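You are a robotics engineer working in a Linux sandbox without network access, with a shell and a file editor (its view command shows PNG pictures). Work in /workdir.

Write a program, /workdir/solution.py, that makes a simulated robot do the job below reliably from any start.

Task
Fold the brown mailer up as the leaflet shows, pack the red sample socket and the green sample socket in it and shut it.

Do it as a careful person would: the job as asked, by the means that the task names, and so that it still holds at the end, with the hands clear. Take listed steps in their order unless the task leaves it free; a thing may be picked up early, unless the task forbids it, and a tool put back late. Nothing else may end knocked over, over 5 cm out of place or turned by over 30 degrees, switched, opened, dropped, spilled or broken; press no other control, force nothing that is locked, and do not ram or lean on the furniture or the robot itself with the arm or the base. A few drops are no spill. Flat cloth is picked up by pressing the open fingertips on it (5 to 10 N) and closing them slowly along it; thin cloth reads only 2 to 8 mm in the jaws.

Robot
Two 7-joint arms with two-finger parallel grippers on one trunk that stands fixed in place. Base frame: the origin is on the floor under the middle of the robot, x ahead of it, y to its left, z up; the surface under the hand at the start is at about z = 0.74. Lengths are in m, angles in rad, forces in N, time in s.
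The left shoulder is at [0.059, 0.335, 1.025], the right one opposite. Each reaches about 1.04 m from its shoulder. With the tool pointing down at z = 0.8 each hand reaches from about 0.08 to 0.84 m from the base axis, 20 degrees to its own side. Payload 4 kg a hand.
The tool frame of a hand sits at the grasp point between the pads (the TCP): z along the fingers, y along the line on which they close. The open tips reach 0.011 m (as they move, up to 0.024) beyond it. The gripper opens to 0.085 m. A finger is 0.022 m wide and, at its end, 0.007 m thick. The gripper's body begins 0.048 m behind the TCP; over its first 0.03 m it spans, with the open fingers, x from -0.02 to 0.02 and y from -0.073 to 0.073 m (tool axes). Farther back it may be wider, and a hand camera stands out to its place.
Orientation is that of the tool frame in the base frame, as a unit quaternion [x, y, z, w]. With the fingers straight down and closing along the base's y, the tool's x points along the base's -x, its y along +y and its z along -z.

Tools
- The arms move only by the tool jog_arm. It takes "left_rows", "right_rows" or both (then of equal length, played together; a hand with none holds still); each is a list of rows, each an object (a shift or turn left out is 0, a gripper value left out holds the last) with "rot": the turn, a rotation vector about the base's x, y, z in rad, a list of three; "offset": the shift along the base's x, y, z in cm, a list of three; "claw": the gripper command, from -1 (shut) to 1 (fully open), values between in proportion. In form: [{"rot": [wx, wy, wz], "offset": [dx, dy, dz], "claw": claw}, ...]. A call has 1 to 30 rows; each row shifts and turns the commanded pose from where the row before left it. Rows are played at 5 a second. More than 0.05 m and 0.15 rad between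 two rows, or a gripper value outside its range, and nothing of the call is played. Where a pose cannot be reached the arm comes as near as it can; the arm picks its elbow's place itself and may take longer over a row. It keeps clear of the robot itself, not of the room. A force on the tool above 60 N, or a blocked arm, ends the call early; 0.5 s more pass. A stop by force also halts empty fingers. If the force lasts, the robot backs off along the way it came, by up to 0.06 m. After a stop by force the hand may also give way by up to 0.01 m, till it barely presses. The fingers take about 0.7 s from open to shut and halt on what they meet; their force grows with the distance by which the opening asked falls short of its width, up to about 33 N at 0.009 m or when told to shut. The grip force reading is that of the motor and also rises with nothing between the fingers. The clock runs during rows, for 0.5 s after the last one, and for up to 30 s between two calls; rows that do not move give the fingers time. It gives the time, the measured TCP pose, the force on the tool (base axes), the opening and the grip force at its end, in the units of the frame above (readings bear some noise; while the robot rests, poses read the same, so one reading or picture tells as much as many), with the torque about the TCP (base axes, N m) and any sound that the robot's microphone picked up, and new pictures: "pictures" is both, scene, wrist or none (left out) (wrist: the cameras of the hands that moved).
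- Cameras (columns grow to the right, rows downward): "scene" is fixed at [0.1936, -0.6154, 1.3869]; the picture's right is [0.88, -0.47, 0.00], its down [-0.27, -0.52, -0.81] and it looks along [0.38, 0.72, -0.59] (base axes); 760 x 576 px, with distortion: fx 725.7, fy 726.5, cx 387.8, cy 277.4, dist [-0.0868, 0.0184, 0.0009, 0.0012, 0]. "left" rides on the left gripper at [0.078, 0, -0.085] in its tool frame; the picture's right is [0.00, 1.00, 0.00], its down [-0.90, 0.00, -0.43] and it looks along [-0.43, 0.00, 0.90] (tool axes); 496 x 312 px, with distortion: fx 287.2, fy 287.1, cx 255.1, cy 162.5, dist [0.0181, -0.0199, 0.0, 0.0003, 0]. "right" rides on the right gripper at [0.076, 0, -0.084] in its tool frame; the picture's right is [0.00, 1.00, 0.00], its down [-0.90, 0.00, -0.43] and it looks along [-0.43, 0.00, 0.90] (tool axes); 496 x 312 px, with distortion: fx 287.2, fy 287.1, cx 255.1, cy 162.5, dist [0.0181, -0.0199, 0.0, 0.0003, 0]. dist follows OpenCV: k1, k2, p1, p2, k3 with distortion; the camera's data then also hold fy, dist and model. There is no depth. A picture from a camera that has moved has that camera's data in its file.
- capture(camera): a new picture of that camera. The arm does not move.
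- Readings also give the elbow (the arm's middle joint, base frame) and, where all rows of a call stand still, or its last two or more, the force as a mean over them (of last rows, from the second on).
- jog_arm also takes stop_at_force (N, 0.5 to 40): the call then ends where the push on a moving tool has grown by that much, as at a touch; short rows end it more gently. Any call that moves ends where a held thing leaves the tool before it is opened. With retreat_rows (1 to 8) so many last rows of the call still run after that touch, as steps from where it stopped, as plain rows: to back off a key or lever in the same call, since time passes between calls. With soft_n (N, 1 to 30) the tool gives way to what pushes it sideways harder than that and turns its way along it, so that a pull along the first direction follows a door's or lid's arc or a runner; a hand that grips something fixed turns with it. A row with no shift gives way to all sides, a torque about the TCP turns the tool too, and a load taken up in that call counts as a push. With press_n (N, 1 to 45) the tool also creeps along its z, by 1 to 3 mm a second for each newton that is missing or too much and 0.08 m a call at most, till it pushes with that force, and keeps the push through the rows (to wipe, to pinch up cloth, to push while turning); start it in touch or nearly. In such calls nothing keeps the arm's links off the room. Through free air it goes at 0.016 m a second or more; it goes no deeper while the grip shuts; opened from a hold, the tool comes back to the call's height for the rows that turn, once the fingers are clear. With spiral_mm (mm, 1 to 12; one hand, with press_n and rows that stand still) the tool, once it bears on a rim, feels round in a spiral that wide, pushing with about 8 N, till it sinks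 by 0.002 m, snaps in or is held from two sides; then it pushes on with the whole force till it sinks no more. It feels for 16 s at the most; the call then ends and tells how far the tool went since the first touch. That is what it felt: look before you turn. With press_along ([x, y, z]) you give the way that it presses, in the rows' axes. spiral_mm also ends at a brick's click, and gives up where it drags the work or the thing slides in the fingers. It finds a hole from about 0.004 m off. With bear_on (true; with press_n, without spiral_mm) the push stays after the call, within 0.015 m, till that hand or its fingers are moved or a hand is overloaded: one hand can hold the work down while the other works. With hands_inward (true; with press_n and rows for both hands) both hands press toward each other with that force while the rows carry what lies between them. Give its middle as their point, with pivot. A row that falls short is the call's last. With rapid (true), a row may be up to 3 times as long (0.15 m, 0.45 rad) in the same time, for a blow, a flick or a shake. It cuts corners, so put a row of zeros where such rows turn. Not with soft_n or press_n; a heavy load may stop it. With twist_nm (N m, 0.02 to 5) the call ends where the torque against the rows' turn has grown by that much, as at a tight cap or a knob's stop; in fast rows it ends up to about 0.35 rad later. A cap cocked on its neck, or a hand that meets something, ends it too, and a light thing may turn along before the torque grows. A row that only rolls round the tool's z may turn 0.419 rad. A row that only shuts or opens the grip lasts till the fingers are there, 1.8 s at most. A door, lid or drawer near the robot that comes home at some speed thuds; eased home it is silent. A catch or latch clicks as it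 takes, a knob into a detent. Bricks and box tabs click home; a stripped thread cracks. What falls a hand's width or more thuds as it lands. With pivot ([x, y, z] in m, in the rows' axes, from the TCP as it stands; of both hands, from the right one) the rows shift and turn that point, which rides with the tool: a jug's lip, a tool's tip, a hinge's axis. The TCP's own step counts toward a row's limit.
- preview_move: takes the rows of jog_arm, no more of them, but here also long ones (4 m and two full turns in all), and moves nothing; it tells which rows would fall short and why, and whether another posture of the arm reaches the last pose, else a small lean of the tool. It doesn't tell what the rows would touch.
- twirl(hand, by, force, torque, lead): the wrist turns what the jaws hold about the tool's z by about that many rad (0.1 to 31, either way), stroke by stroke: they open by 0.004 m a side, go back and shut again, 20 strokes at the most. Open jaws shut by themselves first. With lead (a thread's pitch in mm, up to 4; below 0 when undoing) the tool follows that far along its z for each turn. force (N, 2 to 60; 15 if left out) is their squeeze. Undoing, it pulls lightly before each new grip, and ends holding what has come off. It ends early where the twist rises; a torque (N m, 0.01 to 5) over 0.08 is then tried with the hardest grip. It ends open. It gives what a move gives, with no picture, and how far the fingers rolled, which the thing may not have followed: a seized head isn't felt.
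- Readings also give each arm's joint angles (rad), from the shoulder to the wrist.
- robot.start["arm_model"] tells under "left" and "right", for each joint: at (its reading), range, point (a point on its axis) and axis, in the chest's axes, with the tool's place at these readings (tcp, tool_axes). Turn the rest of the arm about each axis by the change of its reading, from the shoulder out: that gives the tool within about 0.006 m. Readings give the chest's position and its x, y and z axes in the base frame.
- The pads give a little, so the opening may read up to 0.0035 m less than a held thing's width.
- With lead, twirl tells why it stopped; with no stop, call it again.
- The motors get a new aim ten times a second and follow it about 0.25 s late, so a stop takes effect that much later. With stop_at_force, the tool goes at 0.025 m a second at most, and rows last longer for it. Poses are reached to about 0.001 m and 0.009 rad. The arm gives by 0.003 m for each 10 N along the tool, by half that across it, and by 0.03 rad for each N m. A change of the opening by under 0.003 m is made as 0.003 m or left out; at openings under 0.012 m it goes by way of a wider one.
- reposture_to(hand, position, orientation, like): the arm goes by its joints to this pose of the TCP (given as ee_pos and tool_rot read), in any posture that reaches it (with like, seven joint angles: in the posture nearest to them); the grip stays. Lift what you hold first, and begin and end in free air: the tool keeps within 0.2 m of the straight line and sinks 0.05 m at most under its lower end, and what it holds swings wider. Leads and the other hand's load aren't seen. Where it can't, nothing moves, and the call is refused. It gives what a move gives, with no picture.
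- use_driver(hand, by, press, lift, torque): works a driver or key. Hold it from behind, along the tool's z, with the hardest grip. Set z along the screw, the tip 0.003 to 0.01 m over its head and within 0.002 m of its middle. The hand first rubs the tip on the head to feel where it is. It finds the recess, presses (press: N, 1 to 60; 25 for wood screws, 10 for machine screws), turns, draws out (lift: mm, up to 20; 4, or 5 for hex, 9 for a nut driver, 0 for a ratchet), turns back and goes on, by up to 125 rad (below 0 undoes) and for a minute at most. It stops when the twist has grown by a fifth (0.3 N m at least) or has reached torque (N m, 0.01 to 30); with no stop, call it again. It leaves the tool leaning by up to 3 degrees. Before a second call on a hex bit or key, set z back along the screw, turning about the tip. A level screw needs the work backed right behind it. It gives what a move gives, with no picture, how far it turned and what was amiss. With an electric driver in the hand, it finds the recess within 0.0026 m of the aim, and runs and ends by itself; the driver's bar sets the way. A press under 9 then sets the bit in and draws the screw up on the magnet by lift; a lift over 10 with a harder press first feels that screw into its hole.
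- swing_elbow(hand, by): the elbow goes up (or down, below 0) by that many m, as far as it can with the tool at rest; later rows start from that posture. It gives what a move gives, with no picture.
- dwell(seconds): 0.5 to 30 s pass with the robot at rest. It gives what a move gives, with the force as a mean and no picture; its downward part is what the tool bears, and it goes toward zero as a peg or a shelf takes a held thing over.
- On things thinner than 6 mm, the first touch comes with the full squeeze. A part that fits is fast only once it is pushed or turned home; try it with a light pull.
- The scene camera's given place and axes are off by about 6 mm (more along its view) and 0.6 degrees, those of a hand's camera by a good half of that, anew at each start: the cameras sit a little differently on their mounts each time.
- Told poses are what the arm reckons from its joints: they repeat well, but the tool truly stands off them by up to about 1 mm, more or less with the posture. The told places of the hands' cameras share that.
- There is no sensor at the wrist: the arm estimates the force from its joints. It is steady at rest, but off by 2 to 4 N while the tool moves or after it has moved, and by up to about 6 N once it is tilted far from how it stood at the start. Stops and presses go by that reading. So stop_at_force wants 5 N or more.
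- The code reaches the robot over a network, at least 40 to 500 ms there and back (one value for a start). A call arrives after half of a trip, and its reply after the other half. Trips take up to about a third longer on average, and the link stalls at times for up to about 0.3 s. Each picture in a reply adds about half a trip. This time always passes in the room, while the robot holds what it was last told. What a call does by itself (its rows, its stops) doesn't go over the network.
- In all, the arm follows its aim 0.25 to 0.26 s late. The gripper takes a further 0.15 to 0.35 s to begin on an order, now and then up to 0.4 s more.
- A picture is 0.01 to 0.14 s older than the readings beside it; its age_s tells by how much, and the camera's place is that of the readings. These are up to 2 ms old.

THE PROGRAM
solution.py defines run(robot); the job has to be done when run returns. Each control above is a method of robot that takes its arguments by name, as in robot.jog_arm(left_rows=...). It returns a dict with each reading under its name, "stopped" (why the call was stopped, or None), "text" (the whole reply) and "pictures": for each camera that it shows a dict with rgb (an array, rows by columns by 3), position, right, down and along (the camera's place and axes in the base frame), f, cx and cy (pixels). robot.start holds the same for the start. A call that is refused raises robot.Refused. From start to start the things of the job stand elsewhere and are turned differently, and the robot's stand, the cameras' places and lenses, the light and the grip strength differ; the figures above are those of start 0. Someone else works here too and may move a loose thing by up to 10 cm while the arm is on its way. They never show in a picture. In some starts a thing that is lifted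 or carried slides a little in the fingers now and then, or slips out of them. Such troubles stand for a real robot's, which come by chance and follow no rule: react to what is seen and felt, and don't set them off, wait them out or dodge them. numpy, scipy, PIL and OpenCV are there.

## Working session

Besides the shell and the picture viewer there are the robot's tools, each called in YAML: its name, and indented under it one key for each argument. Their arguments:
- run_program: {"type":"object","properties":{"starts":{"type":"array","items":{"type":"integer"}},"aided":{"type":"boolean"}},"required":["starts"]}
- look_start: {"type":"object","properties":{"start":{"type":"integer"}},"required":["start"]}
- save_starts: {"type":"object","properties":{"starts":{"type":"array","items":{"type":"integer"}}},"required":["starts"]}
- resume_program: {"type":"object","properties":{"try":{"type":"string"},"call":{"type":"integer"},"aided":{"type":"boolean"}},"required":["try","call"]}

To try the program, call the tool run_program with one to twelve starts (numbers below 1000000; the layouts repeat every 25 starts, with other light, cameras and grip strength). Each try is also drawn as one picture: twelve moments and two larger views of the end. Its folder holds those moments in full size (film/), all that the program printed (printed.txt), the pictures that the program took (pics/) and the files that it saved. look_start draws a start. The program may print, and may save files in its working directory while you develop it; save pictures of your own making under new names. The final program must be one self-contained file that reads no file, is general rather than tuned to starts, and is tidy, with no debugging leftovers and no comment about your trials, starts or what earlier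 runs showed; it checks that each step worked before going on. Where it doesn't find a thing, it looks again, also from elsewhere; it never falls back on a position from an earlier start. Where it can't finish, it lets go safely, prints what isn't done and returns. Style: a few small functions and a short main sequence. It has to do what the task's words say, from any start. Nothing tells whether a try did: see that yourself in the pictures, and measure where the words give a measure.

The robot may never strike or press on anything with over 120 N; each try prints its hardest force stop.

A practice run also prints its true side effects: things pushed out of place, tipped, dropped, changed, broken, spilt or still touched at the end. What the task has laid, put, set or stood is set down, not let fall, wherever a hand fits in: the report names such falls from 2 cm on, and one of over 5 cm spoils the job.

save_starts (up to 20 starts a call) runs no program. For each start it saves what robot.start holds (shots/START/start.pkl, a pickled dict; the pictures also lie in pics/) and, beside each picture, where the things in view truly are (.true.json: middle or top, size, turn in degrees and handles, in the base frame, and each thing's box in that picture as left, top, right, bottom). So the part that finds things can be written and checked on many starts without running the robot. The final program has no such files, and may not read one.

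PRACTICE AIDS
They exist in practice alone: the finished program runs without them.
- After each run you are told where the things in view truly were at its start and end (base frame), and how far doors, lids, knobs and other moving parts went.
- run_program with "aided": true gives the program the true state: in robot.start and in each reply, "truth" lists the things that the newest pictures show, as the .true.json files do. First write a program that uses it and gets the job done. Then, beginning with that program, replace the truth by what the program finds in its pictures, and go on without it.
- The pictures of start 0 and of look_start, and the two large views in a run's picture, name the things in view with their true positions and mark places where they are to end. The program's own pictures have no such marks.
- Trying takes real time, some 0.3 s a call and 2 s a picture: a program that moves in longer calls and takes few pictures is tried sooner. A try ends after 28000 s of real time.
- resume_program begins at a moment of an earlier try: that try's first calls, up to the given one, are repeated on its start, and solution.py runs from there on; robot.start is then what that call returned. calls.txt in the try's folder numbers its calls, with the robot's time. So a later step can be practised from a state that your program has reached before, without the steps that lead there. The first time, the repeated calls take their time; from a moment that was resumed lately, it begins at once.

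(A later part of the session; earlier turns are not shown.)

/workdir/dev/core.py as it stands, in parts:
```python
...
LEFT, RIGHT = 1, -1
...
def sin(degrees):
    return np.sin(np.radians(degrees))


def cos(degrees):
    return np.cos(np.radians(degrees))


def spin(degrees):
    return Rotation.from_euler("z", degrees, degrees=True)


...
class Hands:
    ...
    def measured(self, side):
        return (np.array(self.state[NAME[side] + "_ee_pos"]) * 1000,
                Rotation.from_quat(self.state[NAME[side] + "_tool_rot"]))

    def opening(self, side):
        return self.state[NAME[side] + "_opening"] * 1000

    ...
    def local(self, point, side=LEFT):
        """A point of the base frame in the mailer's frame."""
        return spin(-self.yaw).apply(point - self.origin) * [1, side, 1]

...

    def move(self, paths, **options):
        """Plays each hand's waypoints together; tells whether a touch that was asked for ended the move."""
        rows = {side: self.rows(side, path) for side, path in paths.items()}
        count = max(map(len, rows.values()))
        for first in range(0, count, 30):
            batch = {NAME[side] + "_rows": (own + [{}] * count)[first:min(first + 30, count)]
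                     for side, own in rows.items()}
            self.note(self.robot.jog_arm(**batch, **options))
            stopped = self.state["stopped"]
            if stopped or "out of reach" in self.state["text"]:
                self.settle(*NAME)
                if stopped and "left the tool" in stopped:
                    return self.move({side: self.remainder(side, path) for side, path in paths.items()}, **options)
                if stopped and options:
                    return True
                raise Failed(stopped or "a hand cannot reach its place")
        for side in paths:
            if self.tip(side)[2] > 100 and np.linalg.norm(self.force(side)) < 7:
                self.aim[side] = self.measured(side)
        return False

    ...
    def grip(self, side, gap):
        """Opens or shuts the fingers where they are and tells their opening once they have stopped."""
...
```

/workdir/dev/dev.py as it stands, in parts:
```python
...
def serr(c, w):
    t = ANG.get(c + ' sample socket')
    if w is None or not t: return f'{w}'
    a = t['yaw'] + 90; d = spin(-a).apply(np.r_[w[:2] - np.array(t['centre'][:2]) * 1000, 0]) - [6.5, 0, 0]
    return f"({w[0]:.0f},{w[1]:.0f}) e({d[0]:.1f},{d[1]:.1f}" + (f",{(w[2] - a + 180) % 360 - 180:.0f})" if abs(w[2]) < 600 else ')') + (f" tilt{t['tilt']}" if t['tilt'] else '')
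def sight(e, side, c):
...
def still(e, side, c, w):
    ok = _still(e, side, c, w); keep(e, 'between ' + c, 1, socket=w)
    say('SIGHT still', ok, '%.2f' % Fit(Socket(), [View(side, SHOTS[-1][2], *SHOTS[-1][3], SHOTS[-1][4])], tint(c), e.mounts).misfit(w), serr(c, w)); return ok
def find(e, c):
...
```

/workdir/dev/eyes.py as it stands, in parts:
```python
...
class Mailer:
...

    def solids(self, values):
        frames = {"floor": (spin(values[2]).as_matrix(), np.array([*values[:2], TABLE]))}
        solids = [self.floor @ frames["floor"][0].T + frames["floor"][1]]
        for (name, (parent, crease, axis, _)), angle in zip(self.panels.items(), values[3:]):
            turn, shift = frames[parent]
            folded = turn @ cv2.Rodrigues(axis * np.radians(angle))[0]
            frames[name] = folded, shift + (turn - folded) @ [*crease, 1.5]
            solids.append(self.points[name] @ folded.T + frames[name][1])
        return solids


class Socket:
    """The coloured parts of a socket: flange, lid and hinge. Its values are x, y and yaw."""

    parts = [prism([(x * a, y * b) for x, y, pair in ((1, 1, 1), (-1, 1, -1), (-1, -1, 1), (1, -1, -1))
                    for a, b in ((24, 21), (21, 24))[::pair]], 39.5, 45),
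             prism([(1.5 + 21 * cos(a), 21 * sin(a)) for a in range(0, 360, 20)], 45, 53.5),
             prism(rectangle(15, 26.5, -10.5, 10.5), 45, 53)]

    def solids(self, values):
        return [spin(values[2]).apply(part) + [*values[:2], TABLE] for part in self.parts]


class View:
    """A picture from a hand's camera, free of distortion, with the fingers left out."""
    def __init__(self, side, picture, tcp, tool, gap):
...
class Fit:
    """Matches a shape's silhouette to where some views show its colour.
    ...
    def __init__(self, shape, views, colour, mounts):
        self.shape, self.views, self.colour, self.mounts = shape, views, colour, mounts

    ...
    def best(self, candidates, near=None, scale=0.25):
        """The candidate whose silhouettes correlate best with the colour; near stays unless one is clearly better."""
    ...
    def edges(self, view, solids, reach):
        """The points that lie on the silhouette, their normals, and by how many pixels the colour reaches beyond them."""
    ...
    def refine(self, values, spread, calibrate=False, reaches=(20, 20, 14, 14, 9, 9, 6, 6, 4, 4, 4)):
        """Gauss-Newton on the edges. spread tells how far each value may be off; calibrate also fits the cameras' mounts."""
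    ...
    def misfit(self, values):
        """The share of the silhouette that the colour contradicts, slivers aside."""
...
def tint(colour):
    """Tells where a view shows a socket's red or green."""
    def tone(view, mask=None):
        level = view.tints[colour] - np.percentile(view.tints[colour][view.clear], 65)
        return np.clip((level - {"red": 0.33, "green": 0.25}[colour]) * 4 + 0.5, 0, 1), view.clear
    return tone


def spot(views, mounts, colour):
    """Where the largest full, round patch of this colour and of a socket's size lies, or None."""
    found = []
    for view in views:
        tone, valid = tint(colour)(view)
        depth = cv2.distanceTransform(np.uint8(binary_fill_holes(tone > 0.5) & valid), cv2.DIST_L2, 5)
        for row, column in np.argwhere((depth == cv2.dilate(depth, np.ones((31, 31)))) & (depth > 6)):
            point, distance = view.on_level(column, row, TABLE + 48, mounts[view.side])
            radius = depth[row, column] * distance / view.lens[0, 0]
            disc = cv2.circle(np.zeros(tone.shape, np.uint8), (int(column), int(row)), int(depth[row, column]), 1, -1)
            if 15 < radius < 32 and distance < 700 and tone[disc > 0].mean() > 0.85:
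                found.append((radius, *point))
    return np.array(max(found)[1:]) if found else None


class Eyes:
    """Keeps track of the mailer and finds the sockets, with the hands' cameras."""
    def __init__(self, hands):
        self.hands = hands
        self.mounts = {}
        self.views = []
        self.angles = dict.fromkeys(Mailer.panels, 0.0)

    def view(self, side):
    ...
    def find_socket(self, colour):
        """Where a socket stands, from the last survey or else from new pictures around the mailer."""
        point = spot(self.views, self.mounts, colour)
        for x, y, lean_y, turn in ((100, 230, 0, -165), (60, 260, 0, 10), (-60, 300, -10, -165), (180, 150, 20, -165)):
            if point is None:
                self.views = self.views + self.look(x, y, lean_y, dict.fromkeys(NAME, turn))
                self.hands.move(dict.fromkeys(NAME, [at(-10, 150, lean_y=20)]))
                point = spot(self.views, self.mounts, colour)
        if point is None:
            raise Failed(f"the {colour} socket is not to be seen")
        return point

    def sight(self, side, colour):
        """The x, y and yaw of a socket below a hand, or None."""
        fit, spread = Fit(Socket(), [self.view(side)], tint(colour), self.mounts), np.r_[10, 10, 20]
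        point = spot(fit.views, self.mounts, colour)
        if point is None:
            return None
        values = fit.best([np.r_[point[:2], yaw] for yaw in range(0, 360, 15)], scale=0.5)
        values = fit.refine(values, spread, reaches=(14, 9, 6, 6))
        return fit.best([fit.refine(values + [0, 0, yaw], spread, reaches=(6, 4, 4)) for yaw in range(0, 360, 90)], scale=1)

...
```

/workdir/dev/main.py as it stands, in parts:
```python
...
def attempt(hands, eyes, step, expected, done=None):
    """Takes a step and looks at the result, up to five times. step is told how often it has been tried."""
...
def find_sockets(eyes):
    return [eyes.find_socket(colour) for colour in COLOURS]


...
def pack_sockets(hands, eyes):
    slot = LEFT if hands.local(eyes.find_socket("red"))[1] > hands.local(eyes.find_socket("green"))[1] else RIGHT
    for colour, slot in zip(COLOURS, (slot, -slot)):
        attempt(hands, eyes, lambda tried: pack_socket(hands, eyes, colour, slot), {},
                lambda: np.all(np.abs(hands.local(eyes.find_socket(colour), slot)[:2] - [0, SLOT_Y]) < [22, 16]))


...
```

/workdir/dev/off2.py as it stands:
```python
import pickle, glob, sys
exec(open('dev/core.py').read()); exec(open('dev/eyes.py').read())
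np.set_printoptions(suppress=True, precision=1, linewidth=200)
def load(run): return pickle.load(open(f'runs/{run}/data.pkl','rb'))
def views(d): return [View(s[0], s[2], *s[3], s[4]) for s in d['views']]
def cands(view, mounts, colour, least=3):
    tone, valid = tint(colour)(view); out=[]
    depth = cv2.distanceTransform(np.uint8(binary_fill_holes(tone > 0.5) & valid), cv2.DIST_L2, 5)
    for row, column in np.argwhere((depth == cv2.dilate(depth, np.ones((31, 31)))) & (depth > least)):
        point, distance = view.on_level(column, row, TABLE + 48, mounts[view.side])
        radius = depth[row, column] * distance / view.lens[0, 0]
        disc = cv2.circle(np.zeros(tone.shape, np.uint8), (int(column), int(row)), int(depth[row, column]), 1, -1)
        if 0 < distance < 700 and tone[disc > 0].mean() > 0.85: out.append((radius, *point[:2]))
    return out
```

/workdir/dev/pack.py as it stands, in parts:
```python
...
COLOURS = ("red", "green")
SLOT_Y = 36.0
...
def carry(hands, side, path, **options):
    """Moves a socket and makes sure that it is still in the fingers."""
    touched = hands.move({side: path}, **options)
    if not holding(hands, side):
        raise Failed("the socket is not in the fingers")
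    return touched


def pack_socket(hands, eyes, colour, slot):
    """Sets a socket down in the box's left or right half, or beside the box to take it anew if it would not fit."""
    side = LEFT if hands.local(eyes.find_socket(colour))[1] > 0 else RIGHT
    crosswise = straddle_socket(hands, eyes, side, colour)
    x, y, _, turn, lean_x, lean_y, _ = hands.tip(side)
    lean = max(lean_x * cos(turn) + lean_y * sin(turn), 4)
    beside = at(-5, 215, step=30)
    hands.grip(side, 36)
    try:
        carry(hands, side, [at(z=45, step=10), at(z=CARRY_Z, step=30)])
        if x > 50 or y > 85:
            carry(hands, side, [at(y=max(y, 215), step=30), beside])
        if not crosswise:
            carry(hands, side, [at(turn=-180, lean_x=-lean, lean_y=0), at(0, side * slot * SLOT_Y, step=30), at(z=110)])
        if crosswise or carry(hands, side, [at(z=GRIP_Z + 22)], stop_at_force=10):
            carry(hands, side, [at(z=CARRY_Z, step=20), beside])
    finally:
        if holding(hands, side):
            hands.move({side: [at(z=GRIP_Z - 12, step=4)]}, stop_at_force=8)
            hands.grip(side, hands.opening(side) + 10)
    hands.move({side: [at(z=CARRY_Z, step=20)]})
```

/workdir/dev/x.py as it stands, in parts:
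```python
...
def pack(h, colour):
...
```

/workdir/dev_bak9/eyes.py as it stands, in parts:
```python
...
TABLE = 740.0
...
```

```bash
cd /workdir; cp -r dev dev_bak12
python3 - <<'E'
import re
p='dev/eyes.py'; s=open(p).read()
s=s.replace('''    """The coloured parts of a socket: flange, lid and hinge. Its values are x, y and yaw."""
''','''    """The coloured parts of a socket, seen from an eye: flange, lid and hinge. Its values are x, y, yaw and roll."""
''')
s=s.replace('''    def solids(self, values):
        return [spin(values[2]).apply(part) + [*values[:2], TABLE] for part in self.parts]
''','''    def __init__(self, eye):
        self.eye = eye

    def solids(self, values):
        """From behind, the body of a lying socket hides all but the upper edges."""
        pose, middle = spin(values[2]) * Rotation.from_rotvec(values[3] * X, degrees=True), np.r_[values[:2], TABLE + 25]
        lowest = TABLE + 44 * ((self.eye - middle) @ pose.apply(Z) < 15)
        return [np.maximum(pose.apply(part - 25 * Z) + middle, [-np.inf, -np.inf, lowest]) for part in self.parts]
''')
s=s.replace('''def spot(views, mounts, colour):
    """Where the largest full, round patch of this colour and of a socket's size lies, or None."""''','''def spot(views, mounts, colour, fallen):
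    """Where the largest full patch of this colour and of a socket's size lies, or None.

    Near the place where a socket has fallen, the narrow patch of one that lies on its side also counts."""''')
s=s.replace('''            if 15 < radius < 32 and distance''','''            least = 6 if fallen is not None and np.linalg.norm((point - fallen)[:2]) < 90 else 15
            if least < radius < 32 and distance''')
s=s.replace('''        self.views = []
        self.angles''','''        self.views = []
        self.fallen = {}
        self.angles''')
s=s.replace("spot(self.views, self.mounts, colour)","spot(self.views, self.mounts, colour, self.fallen.get(colour))")
a=s.index('    def sight(self')
s=s[:a]+'''    def socket_fit(self, side, colour):
        view = self.view(side)
        return Fit(Socket(view.position), [view], tint(colour), self.mounts)

    def sight(self, side, colour):
        """The x, y, yaw and roll of a socket below a hand, or None."""
        fit, spread = self.socket_fit(side, colour), np.r_[10, 10, 20, 0]
        point = spot(fit.views, self.mounts, colour, self.fallen.get(colour))
        if point is None:
            return None
        upright = fit.best([np.r_[point[:2], yaw, 0] for yaw in range(0, 360, 15)], scale=0.5)
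        upright = fit.refine(upright, spread, reaches=(14, 9, 6, 6))
        seeds = [upright + [0, 0, yaw, 0] for yaw in range(0, 360, 90)]
        if colour in self.fallen:
            lying = [np.r_[point[:2] + [x - 21 * sin(yaw), y + 21 * cos(yaw)], yaw, 90]
                     for yaw in range(0, 360, 15) for x in range(-16, 17, 8) for y in range(-16, 17, 8)]
            seeds += [fit.best([seed for seed in lying if seed[2] // 90 == quarter], scale=0.5) for quarter in range(4)]
        return fit.best([fit.refine(seed, spread, reaches=(6, 4, 4)) for seed in seeds], scale=1)

    def still_there(self, side, colour, socket):
        return self.socket_fit(side, colour).misfit(socket) < 0.25
'''
open(p,'w').write(s)
E
cat > /tmp/t2.py <<'E'
exec(open('dev/off2.py').read())
import time
class H: pass
def sight(d, c, v, fallen):
    e=Eyes(None); e.mounts={k:np.array(x) for k,x in d['state'][3].items()}; e.view=lambda s: v
    if fallen is not None: e.fallen[c]=fallen
    w=e.sight(v.side,c)
    return w, (e.socket_fit(v.side,c).misfit(w) if w is not None else None)
D=load('061_start220')
for d in D:
    if 'red' in d['tag'] and d['call']>255 and d['call']<290:
        for v in views(d):
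            t0=time.time(); print(d['tag'], d['call'], v.position.round(), sight(d,'red',v,np.r_[417,245,850.]), '%.2f'%(time.time()-t0))
n=bad=0
for run in sorted(glob.glob('runs/056_*')+glob.glob('runs/061_*')):
    for d in load(run[5:]):
        if d['tag'].startswith('socket'):
            c=d['tag'].split()[1]; t=d['angles'].get(c+' sample socket'); v=views(d)[0]
            if t is None or t['tilt']>10: continue
            w,m=sight(d,c,v,np.array(t['centre'])*1000); n+=1
            if w is None or w[3] or m>.1: bad+=1; print(run,d['tag'],d['call'],w,m,t['centre'])
print(n,bad)
E
python3 /tmp/t2.py
```

```text
pack_socket red 260 [ 490.  229. 1077.] (array([453.4, 249.4, 348.2,  90. ]), np.float64(0.026470588235294117)) 0.21
pack_socket red 260 [ 355. -138. 1088.] (array([452.4, 249.8, 347.4,  90. ]), np.float64(0.0)) 0.20
pack_socket red 260 [ 341.  190. 1087.] (array([452.1, 250.2, 348.4,  90. ]), np.float64(0.023711340206185566)) 0.21
pack_socket red 260 [ 507. -162. 1076.] (array([449.6, 250. , 347.2,  90. ]), np.float64(0.023688663282571912)) 0.21
socket red 262 [ 371.  182. 1038.] (array([452.6, 249.9, -11.2,  90. ]), np.float64(0.025256511444356748)) 0.22
pack_socket red 272 [ 341.  192. 1088.] (array([453.1, 250.3, 348.1,  90. ]), np.float64(0.058823529411764705)) 0.21
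pack_socket red 272 [ 506. -163. 1076.] (array([449.4, 249.3, 349.3,  90. ]), np.float64(0.023549201009251473)) 0.20
pack_socket red 272 [ 490.  229. 1076.] (array([452.4, 249.8, 348.5,  90. ]), np.float64(0.015444015444015444)) 0.21
pack_socket red 272 [ 355. -139. 1088.] (array([451. , 249.2, 350.6,  90. ]), np.float64(0.011913626209977662)) 0.21
socket red 274 [ 380.  181. 1038.] (array([452.6, 249.9, 348.1,  90. ]), np.float64(0.027522935779816515)) 0.21
pack_socket red 284 [ 341.  192. 1088.] (array([452.5, 250.2, 348.1,  90. ]), np.float64(0.016753926701570682)) 0.22
pack_socket red 284 [ 355. -138. 1088.] (array([453.5, 249.4, 345.6,  90. ]), np.float64(0.0)) 0.21
pack_socket red 284 [ 489.  230. 1078.] (array([452.6, 249.7, 348. ,  90. ]), np.float64(0.015920398009950248)) 0.21
pack_socket red 284 [ 506. -163. 1077.] (array([448.8, 249.4, 351.8,  90. ]), np.float64(0.023178807947019868)) 0.22
socket red 286 [ 373.  183. 1038.] (array([451.9, 249.6, -10.2,  90. ]), np.float64(0.030063291139240507)) 0.21
163 0
```

```bash
cd /workdir; cat dev/steps.py; cat dev/e.py; cat dev/mk.sh
```

```text
# ---------------------------------------------------------------- folding


HALF_X, HALF_Y = 54.0, 93.3


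class Crease:
    """A panel that points along `flat` from a point on its crease and folds toward `toward`."""

    def __init__(self, point, flat, toward):
        self.point, self.flat, self.toward = np.array(point, float), flat, toward

    def along(self, angle):
        return self.flat * cos(angle) + self.toward * sin(angle)

    def face(self, angle, reach, turn, lean_x, lean_y, step=14):
        """The fingertips against the panel's outside."""
        normal = self.along(angle - 90)
        return against(self.point + reach * self.along(angle) + 1.5 * normal, normal, turn, lean_x, lean_y, 0, step)

    def edge(self, angle, reach, squeeze, turn, under=2.0, lean_y=0, step=14):
        """The fingers' side against the panel's cut edge, their tips by `under` below it."""
        corner = self.point + reach * self.along(angle) - squeeze * self.along(angle / 2) - under * Z
        return against(corner, self.flat, turn, 0, lean_y, step=step)


def between(angle, table):
    """Reads the rows {angle: values} of a table at any angle."""
    return [np.interp(angle, list(table), column) for column in zip(*table.values())]


def hold(hands, side, x, y, turn, lean_x, lean_y, gap=0, force=30, aside=0):
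    """Sets the fingertips on the flat card and presses on it. They come down `aside` from there along x."""
    x, y, z = against(np.array([x, y, 3.0]), Z, turn, lean_x, lean_y, gap)[:3]
    hands.move({side: [at(turn=turn, lean_x=lean_x, lean_y=lean_y, gap=gap), at(x + aside, y, z + 120)]})
    hands.move({side: [at(z=z + 45), at(x, z=z + 8, step=20), at(z=z - 0.3 * force, step=8)]})
    hands.bear_down(side, force)


LIFT_OFF = [at(z=18, step=10), at(z=120)]
LEAVE_FLOOR = [at(z=14, step=10), at(-30, z=48, step=20), at(z=120)]


def above(waypoint):
    return [at(None, None, None, *waypoint[3:7]), at(*waypoint[:2], 150), at(z=waypoint[2] + 10)]


def pry_up(hands, side, crease, reach, angle, turn, squeeze):
    """Drags a flat panel up by its cut edge and lets it spring back to a slant."""
    hands.move({side: [at(z=-6, step=6), at(*crease.edge(0, reach, squeeze, turn)[:2], -6, step=5)]})
    hands.move({side: [crease.edge(a, reach, squeeze, turn, step=step)
                       for a, step in ((3, 2), (8, 4), (angle / 2, 7), (angle, 9))]})
    hands.move({side: [crease.edge(angle * 0.6, reach, -3, turn), crease.edge(angle * 0.25, reach, -10, turn),
                       crease.edge(0, reach, -10, turn, under=0)]})


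def room(sockets, place, middle, half):
    """How near the sockets come to a rectangle on the mailer, if that lay at this place (x, y, yaw)."""
    offsets = spin(-place[2]).apply(np.array(sockets) - [*place[:2], 0])[:, :2]
    return np.linalg.norm(np.maximum(np.abs(offsets - middle) - half, 0), axis=1).min()


def wrist_span(side, place, wrist):
    """How far a wrist over the mailer would be from its shoulder, if the mailer lay at this place."""
    mirror = np.array([1, side, 1])
    return np.linalg.norm([*place[:2], TABLE] + spin(place[2]).apply(wrist * mirror) - SHOULDER * mirror)


def root_trouble(sockets, side, place):
    """How hard it is for a hand to get at the root of its wing, past the sockets."""
    span = wrist_span(side, place, (235, 104, 334))
    return 3 * max(0, 38 - room(sockets, place, (235, side * 104), (20, 40))) + max(0, span - 700) + span / 100


def flat_place(sockets, start):
    """The nearest place for the flat mailer that leaves the fingers room at its front edge and at a wing's root."""
    def cost(place):
        swept = sum(max(0, min(36, room(sockets, start, *part)) - room(sockets, place, *part))
                    for part in (((0, 0), (55, 239)), ((49, 0), (172, 142)), ((259, 0), (31, 78))))
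        too_near = max(0, 205 + 123 * cos(place[2]) - place[0])
        way = np.linalg.norm(place - start)
        return min(root_trouble(sockets, side, place) for side in NAME) + 5 * (swept + too_near) + way / 4 + 10 * (way > 0)

    return min((start + [x, y, 0] for x in range(-48, 49, 8) for y in range(-48, 49, 8)), key=cost)


def drag_flat(hands, side, place):
    """Presses on the flat mailer's floor and drags it to another place."""
    hold(hands, side, 0, 0, 0, 0, 0, OPEN, 15)
    hands.place = place
    hands.move({side: [at(0, 0, step=6), at()]})
    hands.move({side: LIFT_OFF})


def fold_front_wall(hands, side, angle, harder):
    """Drags the front wall up from the angle it has and presses it far over the floor, so that it springs back to upright."""
    wall = Crease((-HALF_X, 25, 1.5), -X, Z)
    drag = {12: (2, 13, 0), 16: (7, 15, 0), 30: (6, 20, 5), 50: (3, 20, 10), 85: (1, 14, 10)}

    def edge(angle):
        squeeze, under, lean_y = between(angle, drag)
        return wall.edge(angle, 69, squeeze, -180, under, lean_y, step=8)

    hold(hands, -side, 28, 25, 0, 22, 22, force=37)
    hands.move({side: above(wall.edge(0, 74, 0, -180))})
    if angle < 12:
        pry_up(hands, side, wall, 69, 42, -180, 15 + harder)
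    hands.move({side: [edge(a) for a in (12, 16, 23, 30, 40, 50, 65, 85)]})
    over = [wall.face(a, reach, -180, 0, 10) for a, reach in ((90, 57), (115, 59), (128, 63), (140, 68))]
    hands.move({side: over[1:] + [at(0, z=34 - harder * (angle > 70), step=6)]})
    hands.wait(5)
    hands.move({side: over[::-1] + [at(-90, z=58), at(z=120)]})
    hands.move({-side: LIFT_OFF})


def raise_back_wall(hands, side, harder):
    """Drags the back wall and the lid up by the root of a wing."""
    wall = Crease((HALF_X, 106, 1.5), X, Z)
    drag = {0: (6, 3, 0), 8: (6, 8, 0), 25: (4, 9, 15), 45: (2, 11, 28), 65: (0, 16, 30), 95: (0, 20, 30)}

    def edge(angle, slack=0):
        squeeze, under, lean_y = between(angle, drag)
        return wall.edge(angle, 160, squeeze - slack, -160, under, lean_y)

    hands.move({side: above(wall.edge(0, 169, 0, -160))})
    hold(hands, -side, -10, -10, -180, -10, 0, OPEN, 35)
    pry_up(hands, side, wall, 160, 30, -160, 10 + harder)
    hands.move({side: [edge(a) for a in (0, 3, 8, 16, 25, 35, 45, 55, 70, 83, 95)]})
    hands.wait(2)
    hands.move({side: [edge(70), edge(55), edge(40, 10), at(y=180, z=230)]})
    hands.move({-side: LIFT_OFF})


def crease_back_wall(hands, side, harder):
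    """Swings the lid over, slides down it and presses the back wall far over the floor."""
    wall = Crease((HALF_X, 10, 1.5), X, Z)
    swing = [wall.face(a, 218, -160, 0, 10, step=25) for a in (105, 120, 135, 147)]
    slide = [wall.face(a, reach, -160, 5, 10, step=20) for a, reach in ((145, 140), (140, 66))]
    hands.move({side: [at(250, 130, 230, -160, 0, 10, 0), at(y=10)]})
    hold(hands, -side, 0, 200, -170, 0, 14)
    hands.move({side: [wall.edge(a, 236, 0, -160, 20, 10) for a in (42, 55, 70, 90)] + swing + slide})
    hands.move({side: [wall.face(156 + harder, 66, -160, 5, 10, step=6)]})
    hands.wait(6)
    hands.move({side: (swing + slide)[::-1] + [wall.face(a, 218, -160, 0, 10, step=25) for a in (92, 75)] + [at(130, 200, 240)]})
    hands.move({-side: LIFT_OFF})


def hold_floor(hands, side):
    """Presses on the floor between the raised walls, which the hand's sides keep from falling inward."""
    hold(hands, side, -6, 46, 90, 0, 11, aside=-24)


def fold_ears(hands, side):
    back, front = Crease((58, 90, 0), Y, -X), Crease((-55, 90, 0), Y, X)
    rear = {0: (49, -8, 47), 55: (46, -12, 46), 100: (18, -10, 38), 145: (16, -16, 35)}
    if hands.span(side, -63, 252) < 275:
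        rear.update({55: (46, -8, 50), 100: (22, -4, 52), 145: (20, -6, 52)})
    fore = {0: (38, 5, 10), 55: (38, 5, 30), 100: (16, 6, 38), 145: (14, 8, 38)}

    def push(ear, angle, table):
        height, lean_x, lean_y = between(angle, table)
        return ear.face(angle, 41, -180, lean_x, lean_y) + np.r_[0, 0, height, np.zeros(5)]

    hands.move({side: [at(-5, 210, 200, -180, 0, 20, 0), at(88, 185, 150, -180, 3, 47)]})
    hold_floor(hands, -side)
    hands.move({side: [at(z=90), at(88, 133, 50), at(48, 133, 49, lean_x=-8, step=10)]})
    hands.move({side: [push(back, a, rear) for a in np.linspace(45, 146, 8)]})
    hands.wait(5)
    hands.move({side: [push(back, a, rear) for a in (120, 95, 70)] + [at(y=165, z=40)]})
    hands.move({side: [at(-88, 165, 40, lean_x=5, lean_y=10), at(-88, 124, 38)]})
    hands.move({side: [push(front, a, fore) for a in np.linspace(0, 146, 10)]})
    hands.wait(5)
    hands.move({side: [push(front, a, fore) for a in (120, 95, 70)] + [at(y=150, z=40), at(-5, 210, 150)]})
    hands.move({-side: LEAVE_FLOOR})


def finger(which, y, z, lean_y, gap, step=12, x=-19):
    """The waypoint that puts the gripping edge of the outer (1) or inner (-1) fingertip at y, z across a side wall."""
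    return at(x, y - which * gap / 2 * cos(lean_y), z + which * gap / 2 * sin(lean_y), -180, 0, lean_y, gap, step)


def raise_side_wall(hands, side, harder):
    """Drags the side flap up by its cut edge, first its end alone, and lets it spring back to a slant."""
    def edge(hinge, angle, squeeze, under, lean_y=6, step=14):
        reach = 236.5 - hinge - squeeze
        y, z = hinge + reach * cos(angle) - under * sin(lean_y), 1.5 + reach * sin(angle) - under * cos(lean_y)
        return finger(1, y, z, lean_y, OPEN, step, -3)

    hands.move({side: above(edge(168, 0, -9, 0))})
    hold_floor(hands, -side)
    hands.move({side: [edge(168, 0, -9, 6.5, step=6), edge(168, 0, 5 + harder, 6.5, step=5)]})
    hands.move({side: [edge(168, a, 6 + harder, 2, step=step) for a, step in ((6, 2), (20, 4), (42, 6))]})
    hands.move({side: [edge(168, 25, -4, 2), edge(168, 10, -10, 2), edge(168, 0, -10, 0)]})
    hands.move({side: [edge(HALF_Y, 0, 4, 1, 6, 5)]})
    hands.move({side: [edge(HALF_Y, 10, 5, 14, 10, 5), edge(HALF_Y, 22, 4, 20, 22, 8), edge(HALF_Y, 35, 3, 22, 35)]
                + [edge(HALF_Y, a, 2, 22, 40) for a in (50, 65, 80)]})
    hands.wait(2)
    hands.move({side: [edge(HALF_Y, 65, 0, 22, 40), edge(HALF_Y, 50, 0, 22, 40), edge(HALF_Y, 35, -15, 10, 35), at(y=200, z=165)]})
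    hands.move({-side: LEAVE_FLOOR})


def roll_side_wall(hands, side, angles):
    """One finger rolls the inner wall over while the other keeps the outer wall upright."""
    outer, top, inner = np.cumsum([angles[name, side] for name in ("outer", "top", "inner")])
    y, z = [69, 7, 67] @ np.array([(cos(a), sin(a)) for a in (outer, top, inner)]) + [HALF_Y, 0]
    if inner > 120:
        hands.move({side: [finger(1, 200, 130, 40, 70, 40), finger(1, 200, 30, 40, 70, 30), finger(1, 135, 42, 40, 70, 10),
                           finger(1, 100, 48, 40, 64, 8), finger(1, 97, 44, 30, 58, 8)]})
    else:
        hands.move({side: [finger(-1, y + 25, 165, 25, 10, 40), finger(-1, y + 25, z - 20, 25, 10, 30),
                           finger(-1, y - 10, z - 15, 30, 15, 20), finger(-1, min(y - 10, 150), 105, 40, 40, 20), finger(-1, 95, 112, 40, 64, 20)]})
        hands.move({side: [finger(-1, 68, 106, 40, 64, 8), finger(-1, 49, 89, 40, 64, 8), finger(1, 97, 44, 30, 58, 8)]})
    hands.wait(2)


def pinch_side_wall(hands, side):
    """Pinches the inner wall down over the ears, then takes it lower and draws it down until its tabs catch."""
    hands.move({side: [finger(1, *row, 8) for row in ((97, 44, 30, 58), (97, 40, 28, 44), (97, 35, 19, 37), (97, 24, 7, 34), (97, 17, 0, 33))]})
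    hands.move({side: [finger(1, *row, 8) for row in ((96, 18, 0, 26), (96, 20, 0, 19), (95, 21, 0, 13), (93, 20, 0, 3))] + [at(), at()]})
    if hands.opening(side) < 13:
        hands.grip(side, 22)
        hands.move({side: [at(z=14, step=5)]})
        hands.grip(side, 0)
        hands.move({side: [at(z=5, step=2)]})
        hands.wait(2)
    hands.grip(side, max(28, hands.opening(side) + 12))
    hands.move({side: [at(z=45, step=10), at(z=110)]})


def seat_side_wall(hands, side, depth):
    """Presses on the wall's top to drive its tabs into their slots."""
    hands.move({side: [at(-15, 89, 110, -180, 0, 0)]})
    hands.grip(side, 0)
    hands.move({side: [at(z=80), at(z=depth, step=4)]})
    hands.wait(1.5)
    hands.move({side: [at(z=80, step=10), at(z=120)]})


def lid_grip(back, lid, gap=0, away=0, step=10):
    """The waypoint of a grip on the lid's upper corner, with the back wall and the lid at these angles."""
    wall, tilt = Crease((HALF_X, 55, 1.5), X, Z), 90 - back - lid
    tip = wall.point + 69 * wall.along(back) + (65 + 0.7 * away) * wall.along(back + lid) + away * Y
    return at(*tip, 0.47 * tilt - 90, 0.73 * tilt, 50, gap, step)


def square_walls(hands, side, angles):
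    """Sets the front and back walls upright, or else their ears would stand too high under the side wall's top.

    The other hand keeps hold of the lid, which must not lean forward over the rising side wall."""
    back, lid = angles["back"], angles["lid"]
    hands.move({-side: [at(y=190, z=240), lid_grip(back, lid, 50, 115, 42), lid_grip(back, lid, 50, 3.5, 25)],
                side: [at(-88, 52, 150, -180, 0, 0, 0), at(z=58, step=25)]})
    if not 1 < hands.grip(-side, 0) < 6:
        raise Failed("the lid is not in the fingers")
    hands.move({side: [at(-65, step=8)], -side: [lid_grip(87, 0.5)]})
    if lid > 2:
        hands.move({-side: [lid_grip(90, -8), lid_grip(91, -20), at()]})
        hands.move({-side: [lid_grip(87, 0.5)]})
    hands.move({side: [at(-77, step=3), at(z=130)]})


def lock_side_wall(hands, side, angles):
    square_walls(hands, side, angles)
    roll_side_wall(hands, side, angles)
    pinch_side_wall(hands, side)
    seat_side_wall(hands, side, 62)
    hands.grip(-side, 30)
    hands.move({-side: [lid_grip(87, 0.5, 30, 115, 30)]})


# ---------------------------------------------------------------- shutting

LID = Crease((HALF_X, 0, 70.5), Z, -X)


def hold_front(hands, side):
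    hands.move({side: [at(-62, 170, 150, 90, 0, 0, 30), at(z=105), at(y=10), at(z=66, step=20), at(-57, z=36, step=14),
                       at(gap=18), at(-54.5)]})
    if not 1 < hands.grip(side, 0) < 6:
        raise Failed("the front wall is not in the fingers")
    hands.move({side: [at(z=33)]})


def let_front_go(hands, side):
    hands.move({side: [at(z=36)]})
    hands.grip(side, 28)
    hands.move({side: [at(-58, z=80), at(-64, z=100), at(y=170, gap=0)]})


def best_place(sockets, start):
    """The nearest place for the half-folded mailer where both arms can lean beside it and no socket is in the way."""
    def cost(place):
        cramped = sum(max(0, 300 - wrist_span(side, place, wrist)) for side in NAME for wrist in ((0, 370, 285), (-63, 252, 285)))
        askew = max(0, abs(place[2] - place[1] / 15) - 8)
        aside = max(0, abs(place[1]) - 115)
        return cramped + 2 * askew + 2 * aside + np.abs(place - start) @ [0.05, 0.3, 0.2] + 10 * np.any(place != start)

    def clear(place):
        return all(room(sockets, start + (place - start) * part, (0, 0), (55, 240)) > 52 for part in (0.5, 0.75, 1))

    places = [np.r_[start[0] + x, y, start[2] + yaw] for x in range(0, 141, 10) for yaw in range(-36, 37, 3)
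              for y in np.linspace(start[1], np.clip(start[1], -115, 115), 3)]
    return min([start, *filter(clear, places)], key=cost)


def slide_box(hands, side, place):
    """Takes the mailer by its front wall and slides it to another place."""
    hold_front(hands, side)
    hands.move({side: [at(z=36)]})
    hands.place = place
    hands.move({side: [at(-54.5, 10, 36, 90, 0, 0, step=10)]})
    let_front_go(hands, side)


def fold_flap(hands, side):
    """Takes the tuck flap by its side and rolls it over, not too far: its spring is what keeps the lid shut."""
    flap = Crease((55.5, 0, 175.5), Z, -X)

    def grip(angle, y, gap, step=12):
        x, _, z = flap.point + 29 * flap.along(angle)
        return at(x, y, z, 90 - angle, 0, 90, gap, step)

    hold_front(hands, -side)
    hands.move({side: [at(55, 150, 270, 90, 0, 60, 34)]})
    hands.raise_elbow(side)
    hands.move({side: [at(y=105, lean_y=90), grip(0, 105, 34, 25), grip(0, 52, 34, 25)]})
    hands.raise_elbow(side)
    hands.grip(side, 0)
    hands.move({side: [grip(a, 52, 0) for a in np.linspace(0, 96, 13)]})
    hands.move({side: [grip(a, 52, 0) for a in np.linspace(96, 48, 7)]})
    hands.grip(side, 30)
    hands.move({side: [at(y=110), at(y=150, z=260, lean_y=60)]})
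    let_front_go(hands, -side)


def fold_wing(hands, side):
    """Sweeps a wing round and pinches it against the lid, so that it springs back to a right angle."""
    def tip(x, y, gap, step=14):
        return at(x + gap / 2, y, 128, -90, 0, 68, gap, step)

    hold_front(hands, -side)
    hands.move({side: [at(50, 190, 180, -90, 0, 68, 70), tip(75, 170, 70, 40), tip(75, 122, 70, 30)]})
    hands.move({side: [tip(60, 120, 70), tip(40, 110, 70), tip(24, 92, 70), tip(20, 74, 70), tip(20, 60, 60), tip(26, 48, 40)]})
    hands.move({side: [tip(40, 46, 18), tip(46, 46, 10)]})
    hands.wait(1)
    hands.move({side: [tip(30, 46, 40), tip(15, 60, 60), tip(10, 100, 70), at(y=170)]})
    let_front_go(hands, -side)


def lid_fork(angle, bend, reach, lean, gap=None):
    """One fingertip on the flap and one on the lid, with the lid and the flap bent so far."""
    flap = Crease(LID.point + 105 * LID.along(angle), Z, -X)
    front = flap.point + reach * flap.along(angle + bend) + 1.5 * flap.along(angle + bend - 90)
    across, normal = X * cos(lean) - Z * sin(lean), LID.along(angle - 90)
    gap = gap or (1.5 + (LID.point - front) @ normal) / (across @ normal)
    x, _, z = front + across * gap / 2
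    return at(x, 10, z, -90, lean, 0, gap, 12)


def shut_lid(hands, side):
    """Bends the flap in with one finger while the other brings the lid down."""
    hands.move({side: [at(55, 170, 240, -90, 0, 0, 70)],
                -side: [at(-5, 190, 200, 90, 0, 28, 70), at(y=110, z=100), at(y=95, z=82), at(z=58, step=7)]})
    hands.move({side: [at(y=10)] + [lid_fork(*row) for row in ((0, 46, 50, 0, 70), (0, 68, 50, 0, 70), (0, 90, 50, 0, 64), (3, 116, 49, 0))]})
    hands.move({side: [lid_fork(*row) for row in ((20, 116, 48, 0), (35, 117, 47, -5), (48, 117, 46, -10), (54, 117, 44, -15), (61, 116, 40, -15))]})
    hands.move({side: [lid_fork(68, 113, 32, -15)]})
    hands.move({side: [at(-40, z=86, lean_x=-3, gap=OPEN, step=6)]})
    hands.move({side: [at(-46, z=74, step=5), at(-48, z=62, step=4)]})
    hands.wait(5)
    hands.move({side: [at(z=80, step=6), at(z=140)]})
    hands.move({-side: [at(z=85, step=10), at(y=170, z=150)]})
def snap(h, *cams):
    if 'sim' in globals(): return
    for c in cams: h.robot.capture(camera=c)
    say('   ', ' '.join(f'{short(k)}={v:.0f}' for k, v in sorted(ANG.items()) if not isinstance(v, dict) and abs(v) > 3)); ANG.clear()
def tr(h, *names):
    say('    ', [(short(t['name'][13:]), t['now']) for t in sorted(h.state['truth'], key=lambda t: t['name']) if 'now' in t and short(t['name'][13:]) in names])
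def fine(*names):
    global show
    old = show
    def show(h, *a, **k): old(h, *a, **k); tr(h, *names)
def exp(h, e, sides=(LEFT, RIGHT)):
    fine('back','front','Lwalltop','Linner')
    for side in sides:
        upright = ["front", "back"] + [(name, side) for name in ("outer", "top", "inner", "front ear", "back ear")]
        h.heard = ""; h.ready(); lock_side_wall(h, side, e.angles); e.check(dict.fromkeys(upright, 88))
def exp2(h, e, side=LEFT):
    fine('back','front','Lwalltop','Linner')
    h.heard = ""; h.ready()
    hold_front(h, -side, 52)
    lean_lid_back(h, side, e.angles)
    h.move({side: [at(y=200, z=175), at(-15, turn=-180, lean_y=25)]})
    roll_side_wall(h, side, e.angles)
    h.move({side: [finger(1, *row, 8) for row in ((97, 44, 30, 58), (97, 40, 28, 44), (97, 35, 19, 37), (97, 24, 7, 34), (97, 17, 0, 33))]})
    h.move({side: [finger(1, *row, 8) for row in ((96, 18, 0, 26), (96, 20, 0, 19), (95, 21, 0, 13), (93, 20, 0, 3))] + [at(), at()]})
    h.move({side: [at(z=15, step=5), at(z=14, gap=15), at(z=8, step=1.5), at(), at()]})
    h.grip(side, 28)
    h.move({side: [at(z=45, step=10), at(z=110)]})
    seat_side_wall(h, side, 62)
def exp3(h, e, sides=(LEFT, RIGHT)):
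    fine('back','front','lid','Lwalltop','Linner','Rwalltop')
    for side in sides:
        upright = ["front", "back"] + [(name, side) for name in ("outer", "top", "inner", "front ear", "back ear")]
        h.heard = ""; h.ready(); lock_side_wall(h, side, e.angles); e.check(dict.fromkeys(upright, 88))
def exp4(h, e):
    find_things(h, e)
    fine('front','Lfe')
    side = farther_hand(h, -134, 25)
    for harder in (0, 5, 10):
        h.ready(); fold_front_wall(h, side, e.angles["front"], harder); e.check({"front": 86})
def mo(h, s): say('      moment', np.array(h.state[NAME[s] + '_moment']).round(2).tolist(), 'tip', h.tip(s), 'open', h.opening(s))
def exp5(h, e):
    p0 = h.place
    for side, force in ((RIGHT, 30), (LEFT, 15)):
        h.place = p0; h.ready()
        hold(h, side, 0, 0, 0, 0, 0, OPEN, force); mo(h, side)
        for d in (-6, -12, -18):
            h.place = p0 + [0, 0, d]; h.move({side: [at(0, 0, turn=0, step=8)]}); mo(h, side)
        for d in (-10, -20):
            h.place = p0 + [0, d, -18]; h.move({side: [at(0, 0, turn=0, step=8)]}); mo(h, side)
        h.move({side: LIFT_OFF}); e.check({}); p0 = h.place
def exp6(h, e, side=LEFT):
    fine('back','front','lid','Lwalltop','Linner','Louter','Lfe','Lbe')
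    upright = ["front", "back"] + [(name, side) for name in ("outer", "top", "inner", "front ear", "back ear")]
    h.heard = ""; h.ready(); lock_side_wall(h, side, e.angles); e.check(dict.fromkeys(upright, 88))
def exp7(h, e, side=LEFT):
    fine('Lwalltop','Linner','Louter','front','back')
    angles = e.angles
    square_walls(h, side, angles); roll_side_wall(h, side, angles)
    h.move({side: [finger(1, *row, 8) for row in ((97, 44, 30, 58), (97, 40, 28, 44), (97, 35, 19, 37), (97, 24, 7, 34), (97, 17, 0, 33))]})
    for row in ((96, 18, 0, 26), (96, 20, 0, 19), (95, 21, 0, 13), (93, 20, 0, 3)):
        h.move({side: [finger(1, *row, 8), at(), at()]})
    h.wait(2)
    h.grip(side, 28)
    for k in range(2):
        h.move({side: [at(x=(-19, 19)[k], z=12, step=5)]})
        h.grip(side, 0); h.wait(1); h.grip(side, 28)
    h.move({side: [at(z=45, step=10), at(z=110)]})
    seat_side_wall(h, side, 62)
def exp8(h, e, side=LEFT):
    angles = e.angles
    square_walls(h, side, angles); roll_side_wall(h, side, angles)
    fine('Lwalltop','Linner','Louter','front','back')
    h.move({side: [finger(1, *row, 8) for row in ((97, 44, 30, 58), (97, 40, 28, 44), (97, 35, 19, 37), (97, 24, 7, 34), (97, 17, 0, 33))]})
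    h.move({side: [finger(1, *row, 8) for row in ((96, 18, 0, 26), (96, 20, 0, 19), (95, 21, 0, 13), (93, 20, 0, 3))] + [at(), at()]})
    h.grip(side, 22)
    h.move({side: [at(z=11, step=5)]})
    h.grip(side, 0); h.wait(1); h.grip(side, 28)
    h.move({side: [at(z=45, step=10), at(z=110)]})
    seat_side_wall(h, side, 62)
def exp9(h, e, side=LEFT):
    angles = e.angles
    square_walls(h, side, angles); roll_side_wall(h, side, angles)
    fine('Lwalltop','Linner','Louter','front','back')
    h.move({side: [finger(1, *row, 8) for row in ((97, 44, 30, 58), (97, 40, 28, 44), (97, 35, 19, 37), (97, 24, 7, 34), (97, 17, 0, 33))]})
    h.move({side: [finger(1, *row, 8) for row in ((96, 18, 0, 26), (96, 20, 0, 19), (95, 21, 0, 13), (93, 20, 0, 3))] + [at(), at()]})
    h.grip(side, 22)
    h.move({side: [at(z=14, step=5)]})
    h.grip(side, 0)
    h.move({side: [at(z=10, step=2)]})
    h.move({side: [at(z=6, step=2)]})
    h.wait(1); h.grip(side, 28)
    h.move({side: [at(z=45, step=10), at(z=110)]})
    seat_side_wall(h, side, 62)
#!/bin/bash
# mk.sh 'statements' [RUN CALL] -> solution.py (development build); RUN CALL restores the state saved at that call
cd /workdir
R=""
if [ -n "$2" ]; then R=$(python3 -c "
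import pickle
d=[d for d in pickle.load(open('runs/$2/data.pkl','rb')) if d['call']<=$3][-1]; s=d['state']
print('restore(h,e,',([float(v) for v in s[0]],float(s[1]),{k:float(v) for k,v in s[2].items()},{k:v.tolist() for k,v in s[3].items()},{k:float(v) for k,v in s[4].items()}),',$3)')"); fi
{ cat dev/core.py dev/eyes.py dev/steps.py dev/pack.py dev/main.py dev/dbg.py dev/dev.py dev/e.py; cat <<F
def stages(h,e,a=0,b=9):
    for f in list(STAGES.values())[a:b]: f(h,e)
def run(robot):
    h=Hands(Spy(robot)); e=Eyes(h)
    $R
    try: exec('''$1''',dict(globals(),h=h,e=e)); say('DONE t=%.0f'%h.state['clock'])
    except (Failed,robot.Refused) as x: say('FAILED',x)
    except Exception:
        import traceback; say('FAILED',traceback.format_exc())
    finally: pickle.dump(DATA,open('data.pkl','wb'))
F
} > solution.py
python3 -m py_compile solution.py
```

```bash
cd /workdir; python3 - <<'E'
def sub(p, *pairs):
    s=open(p).read()
    for a,b in pairs:
        assert a in s, a
        s=s.replace(a,b)
    open(p,'w').write(s)
sub('dev/core.py',
('''    def move(self, paths, **options):
        """Plays each hand's waypoints together; tells whether a touch that was asked for ended the move."""''',
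'''    def move(self, paths, carrying=False, **options):
        """Plays each hand's waypoints together; tells whether a touch that was asked for ended the move."""'''),
('''if stopped and "left the tool" in stopped:''','''if stopped and "left the tool" in stopped and not carrying:'''))
sub('dev/eyes.py',
('''        seeds = [upright + [0, 0, yaw, 0] for yaw in range(0, 360, 90)]
        if colour in self.fallen:
            lying = [np.r_[point[:2] + [x - 21 * sin(yaw), y + 21 * cos(yaw)], yaw, 90]
                     for yaw in range(0, 360, 15) for x in range(-16, 17, 8) for y in range(-16, 17, 8)]
            seeds += [fit.best([seed for seed in lying if seed[2] // 90 == quarter], scale=0.5) for quarter in range(4)]
''','''        seeds = []
        for quarter in range(0, 360, 90):
            lying = [np.r_[point[:2] + [x - 21 * sin(yaw), y + 21 * cos(yaw)], yaw, 90]
                     for yaw in range(quarter, quarter + 90, 15) for x in range(-16, 17, 8) for y in range(-16, 17, 8)]
            seeds += [upright + [0, 0, quarter, 0], fit.best(lying, scale=0.5)]
'''),
('''def spot(views, mounts, colour, fallen):''','''def spot(views, mounts, colour, left_at):'''),
('''Near the place where a socket has fallen,''','''Near the place where a socket has left the fingers,'''),
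('''fallen is not None and np.linalg.norm((point - fallen)[:2])''','''left_at is not None and np.linalg.norm((point - left_at)[:2])'''),
('self.fallen','self.left_at'))
sub('dev/pack.py',
('''hands.move({side: path}, **options)''','''hands.move({side: path}, carrying=True, **options)'''),
('''step=4)]}, stop_at_force=8)
            hands.grip(side, hands.opening(side) + 10)
''','''step=4)]}, carrying=True, stop_at_force=8)
            hands.grip(side, hands.opening(side) + 10)
        eyes.left_at[colour] = hands.measured(side)[0]
'''))
sub('dev/main.py',
('''    slot = LEFT if hands.local(eyes.find_socket("red"))[1] > hands.local(eyes.find_socket("green"))[1] else RIGHT
    for colour, slot in zip(COLOURS, (slot, -slot)):
        attempt(hands, eyes, lambda tried: pack_socket(hands, eyes, colour, slot), {},
                lambda: np.all(np.abs(hands.local(eyes.find_socket(colour), slot)[:2] - [0, SLOT_Y]) < [22, 16]))
''','''    def half(colour):
        """The half of the box that a socket is in, or 0."""
        x, y, _ = hands.local(eyes.find_socket(colour))
        return np.sign(y) * (abs(x) < 40 and 18 < abs(y) < 70)

    red, green = (hands.local(socket) for socket in find_sockets(eyes))
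    attempt(hands, eyes, lambda tried: pack_socket(hands, eyes, "red", LEFT if red[1] > green[1] else RIGHT), {},
            lambda: half("red"))
    free = -half("red")
    attempt(hands, eyes, lambda tried: pack_socket(hands, eyes, "green", free), {}, lambda: half("green") == free)
'''))
sub('dev/dev.py',
("""'%.2f' % Fit(Socket(), [View(side, SHOTS[-1][2], *SHOTS[-1][3], SHOTS[-1][4])], tint(c), e.mounts).misfit(w)""","""'%.2f' % Fit(Socket(np.array(SHOTS[-1][2]['position']) * 1000), [View(side, SHOTS[-1][2], *SHOTS[-1][3], SHOTS[-1][4])], tint(c), e.mounts).misfit(w)"""),
("""(f" tilt{t['tilt']}" if t['tilt'] else '')""","""(f" tilt{t['tilt']} seen{np.round(w)} true{t['centre']}" if t['tilt'] else '')"""))
E
grep -n "LOOK\|^#22[0-9]" runs/061_start220/log.txt | sed -n 12,22p | cut -c1-150; sed -n 226,240p runs/061_start220/calls.txt; grep -n "" runs/061_start220/calls.txt | sed -n 1,3p; ls runs/061_start220/pics | grep png | sed -n 58,72p | tr '\n' ' '
```

```text
203:#221  t=554 l(-10,150,250) F(1,1,-1) j-83,58,125 e138 r(-10,150,249) F(0,-1,-1) j-47,57,145 e142 M(3,-1,1|0,0) 
204:#224  t=561 l(-10,151,250) F(0,0,2) j-36,58,-17 e144 r(-11,150,250) F(-0,-2,1) j-11,60,-15 e143 M(3,-1,1|0,0) 
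205:LOOK #226 lock R (433,31,3) e(-0,-0,-0.4) mis0.005 [89,88,1]
207:#227  t=568 l(101,229,249) F(-1,0,-2) j-67,81,124 e136 r(102,229,249) F(-0,-1,1) j-40,78,135 e137 M(0,0,1|0,0) 
240:LOOK #260 pack_socket red (432,31,3) e(-1,-0,-0.4) mis0.005 [89,89,-1]
254:LOOK #272 pack_socket red (433,31,2) e(-0,-0,-0.5) mis0.005 [90,89,-0]
268:LOOK #284 pack_socket red (432,31,2) e(-1,0,-0.5) mis0.005 [90,88,0]
282:LOOK #296 pack_socket red (433,31,3) e(-0,0,-0.5) mis0.005 [89,88,-0]
296:LOOK #308 pack_socket red (432,31,2) e(-1,0,-0.5) mis0.005 [90,88,0]
226 561.1 s capture
227 568.5 s jog_arm
228 568.6 s capture
229 568.9 s capture
230 570.4 s jog_arm
231 572.8 s jog_arm
232 573.0 s capture
233 574.8 s jog_arm
234 574.9 s capture
235 576.5 s jog_arm
236 576.7 s capture
237 579.2 s jog_arm
238 579.4 s capture
239 581.4 s jog_arm
240 581.5 s capture
1:1 2.0 s jog_arm
2:2 2.2 s capture
3:3 2.4 s capture
278_left.png 280_left.png 282_left.png 284_left.png 286_left.png 288_left.png 299_left.png 300_right.png 302_left.png 303_right.png 305_left.png 311_left.png 312_right.png 314_left.png 315_right.png 
```

```bash
cd /workdir; dev/mk.sh 'e.check({}); stages(h,e,5)' 061_start220 226
```

```text
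(no output)
```

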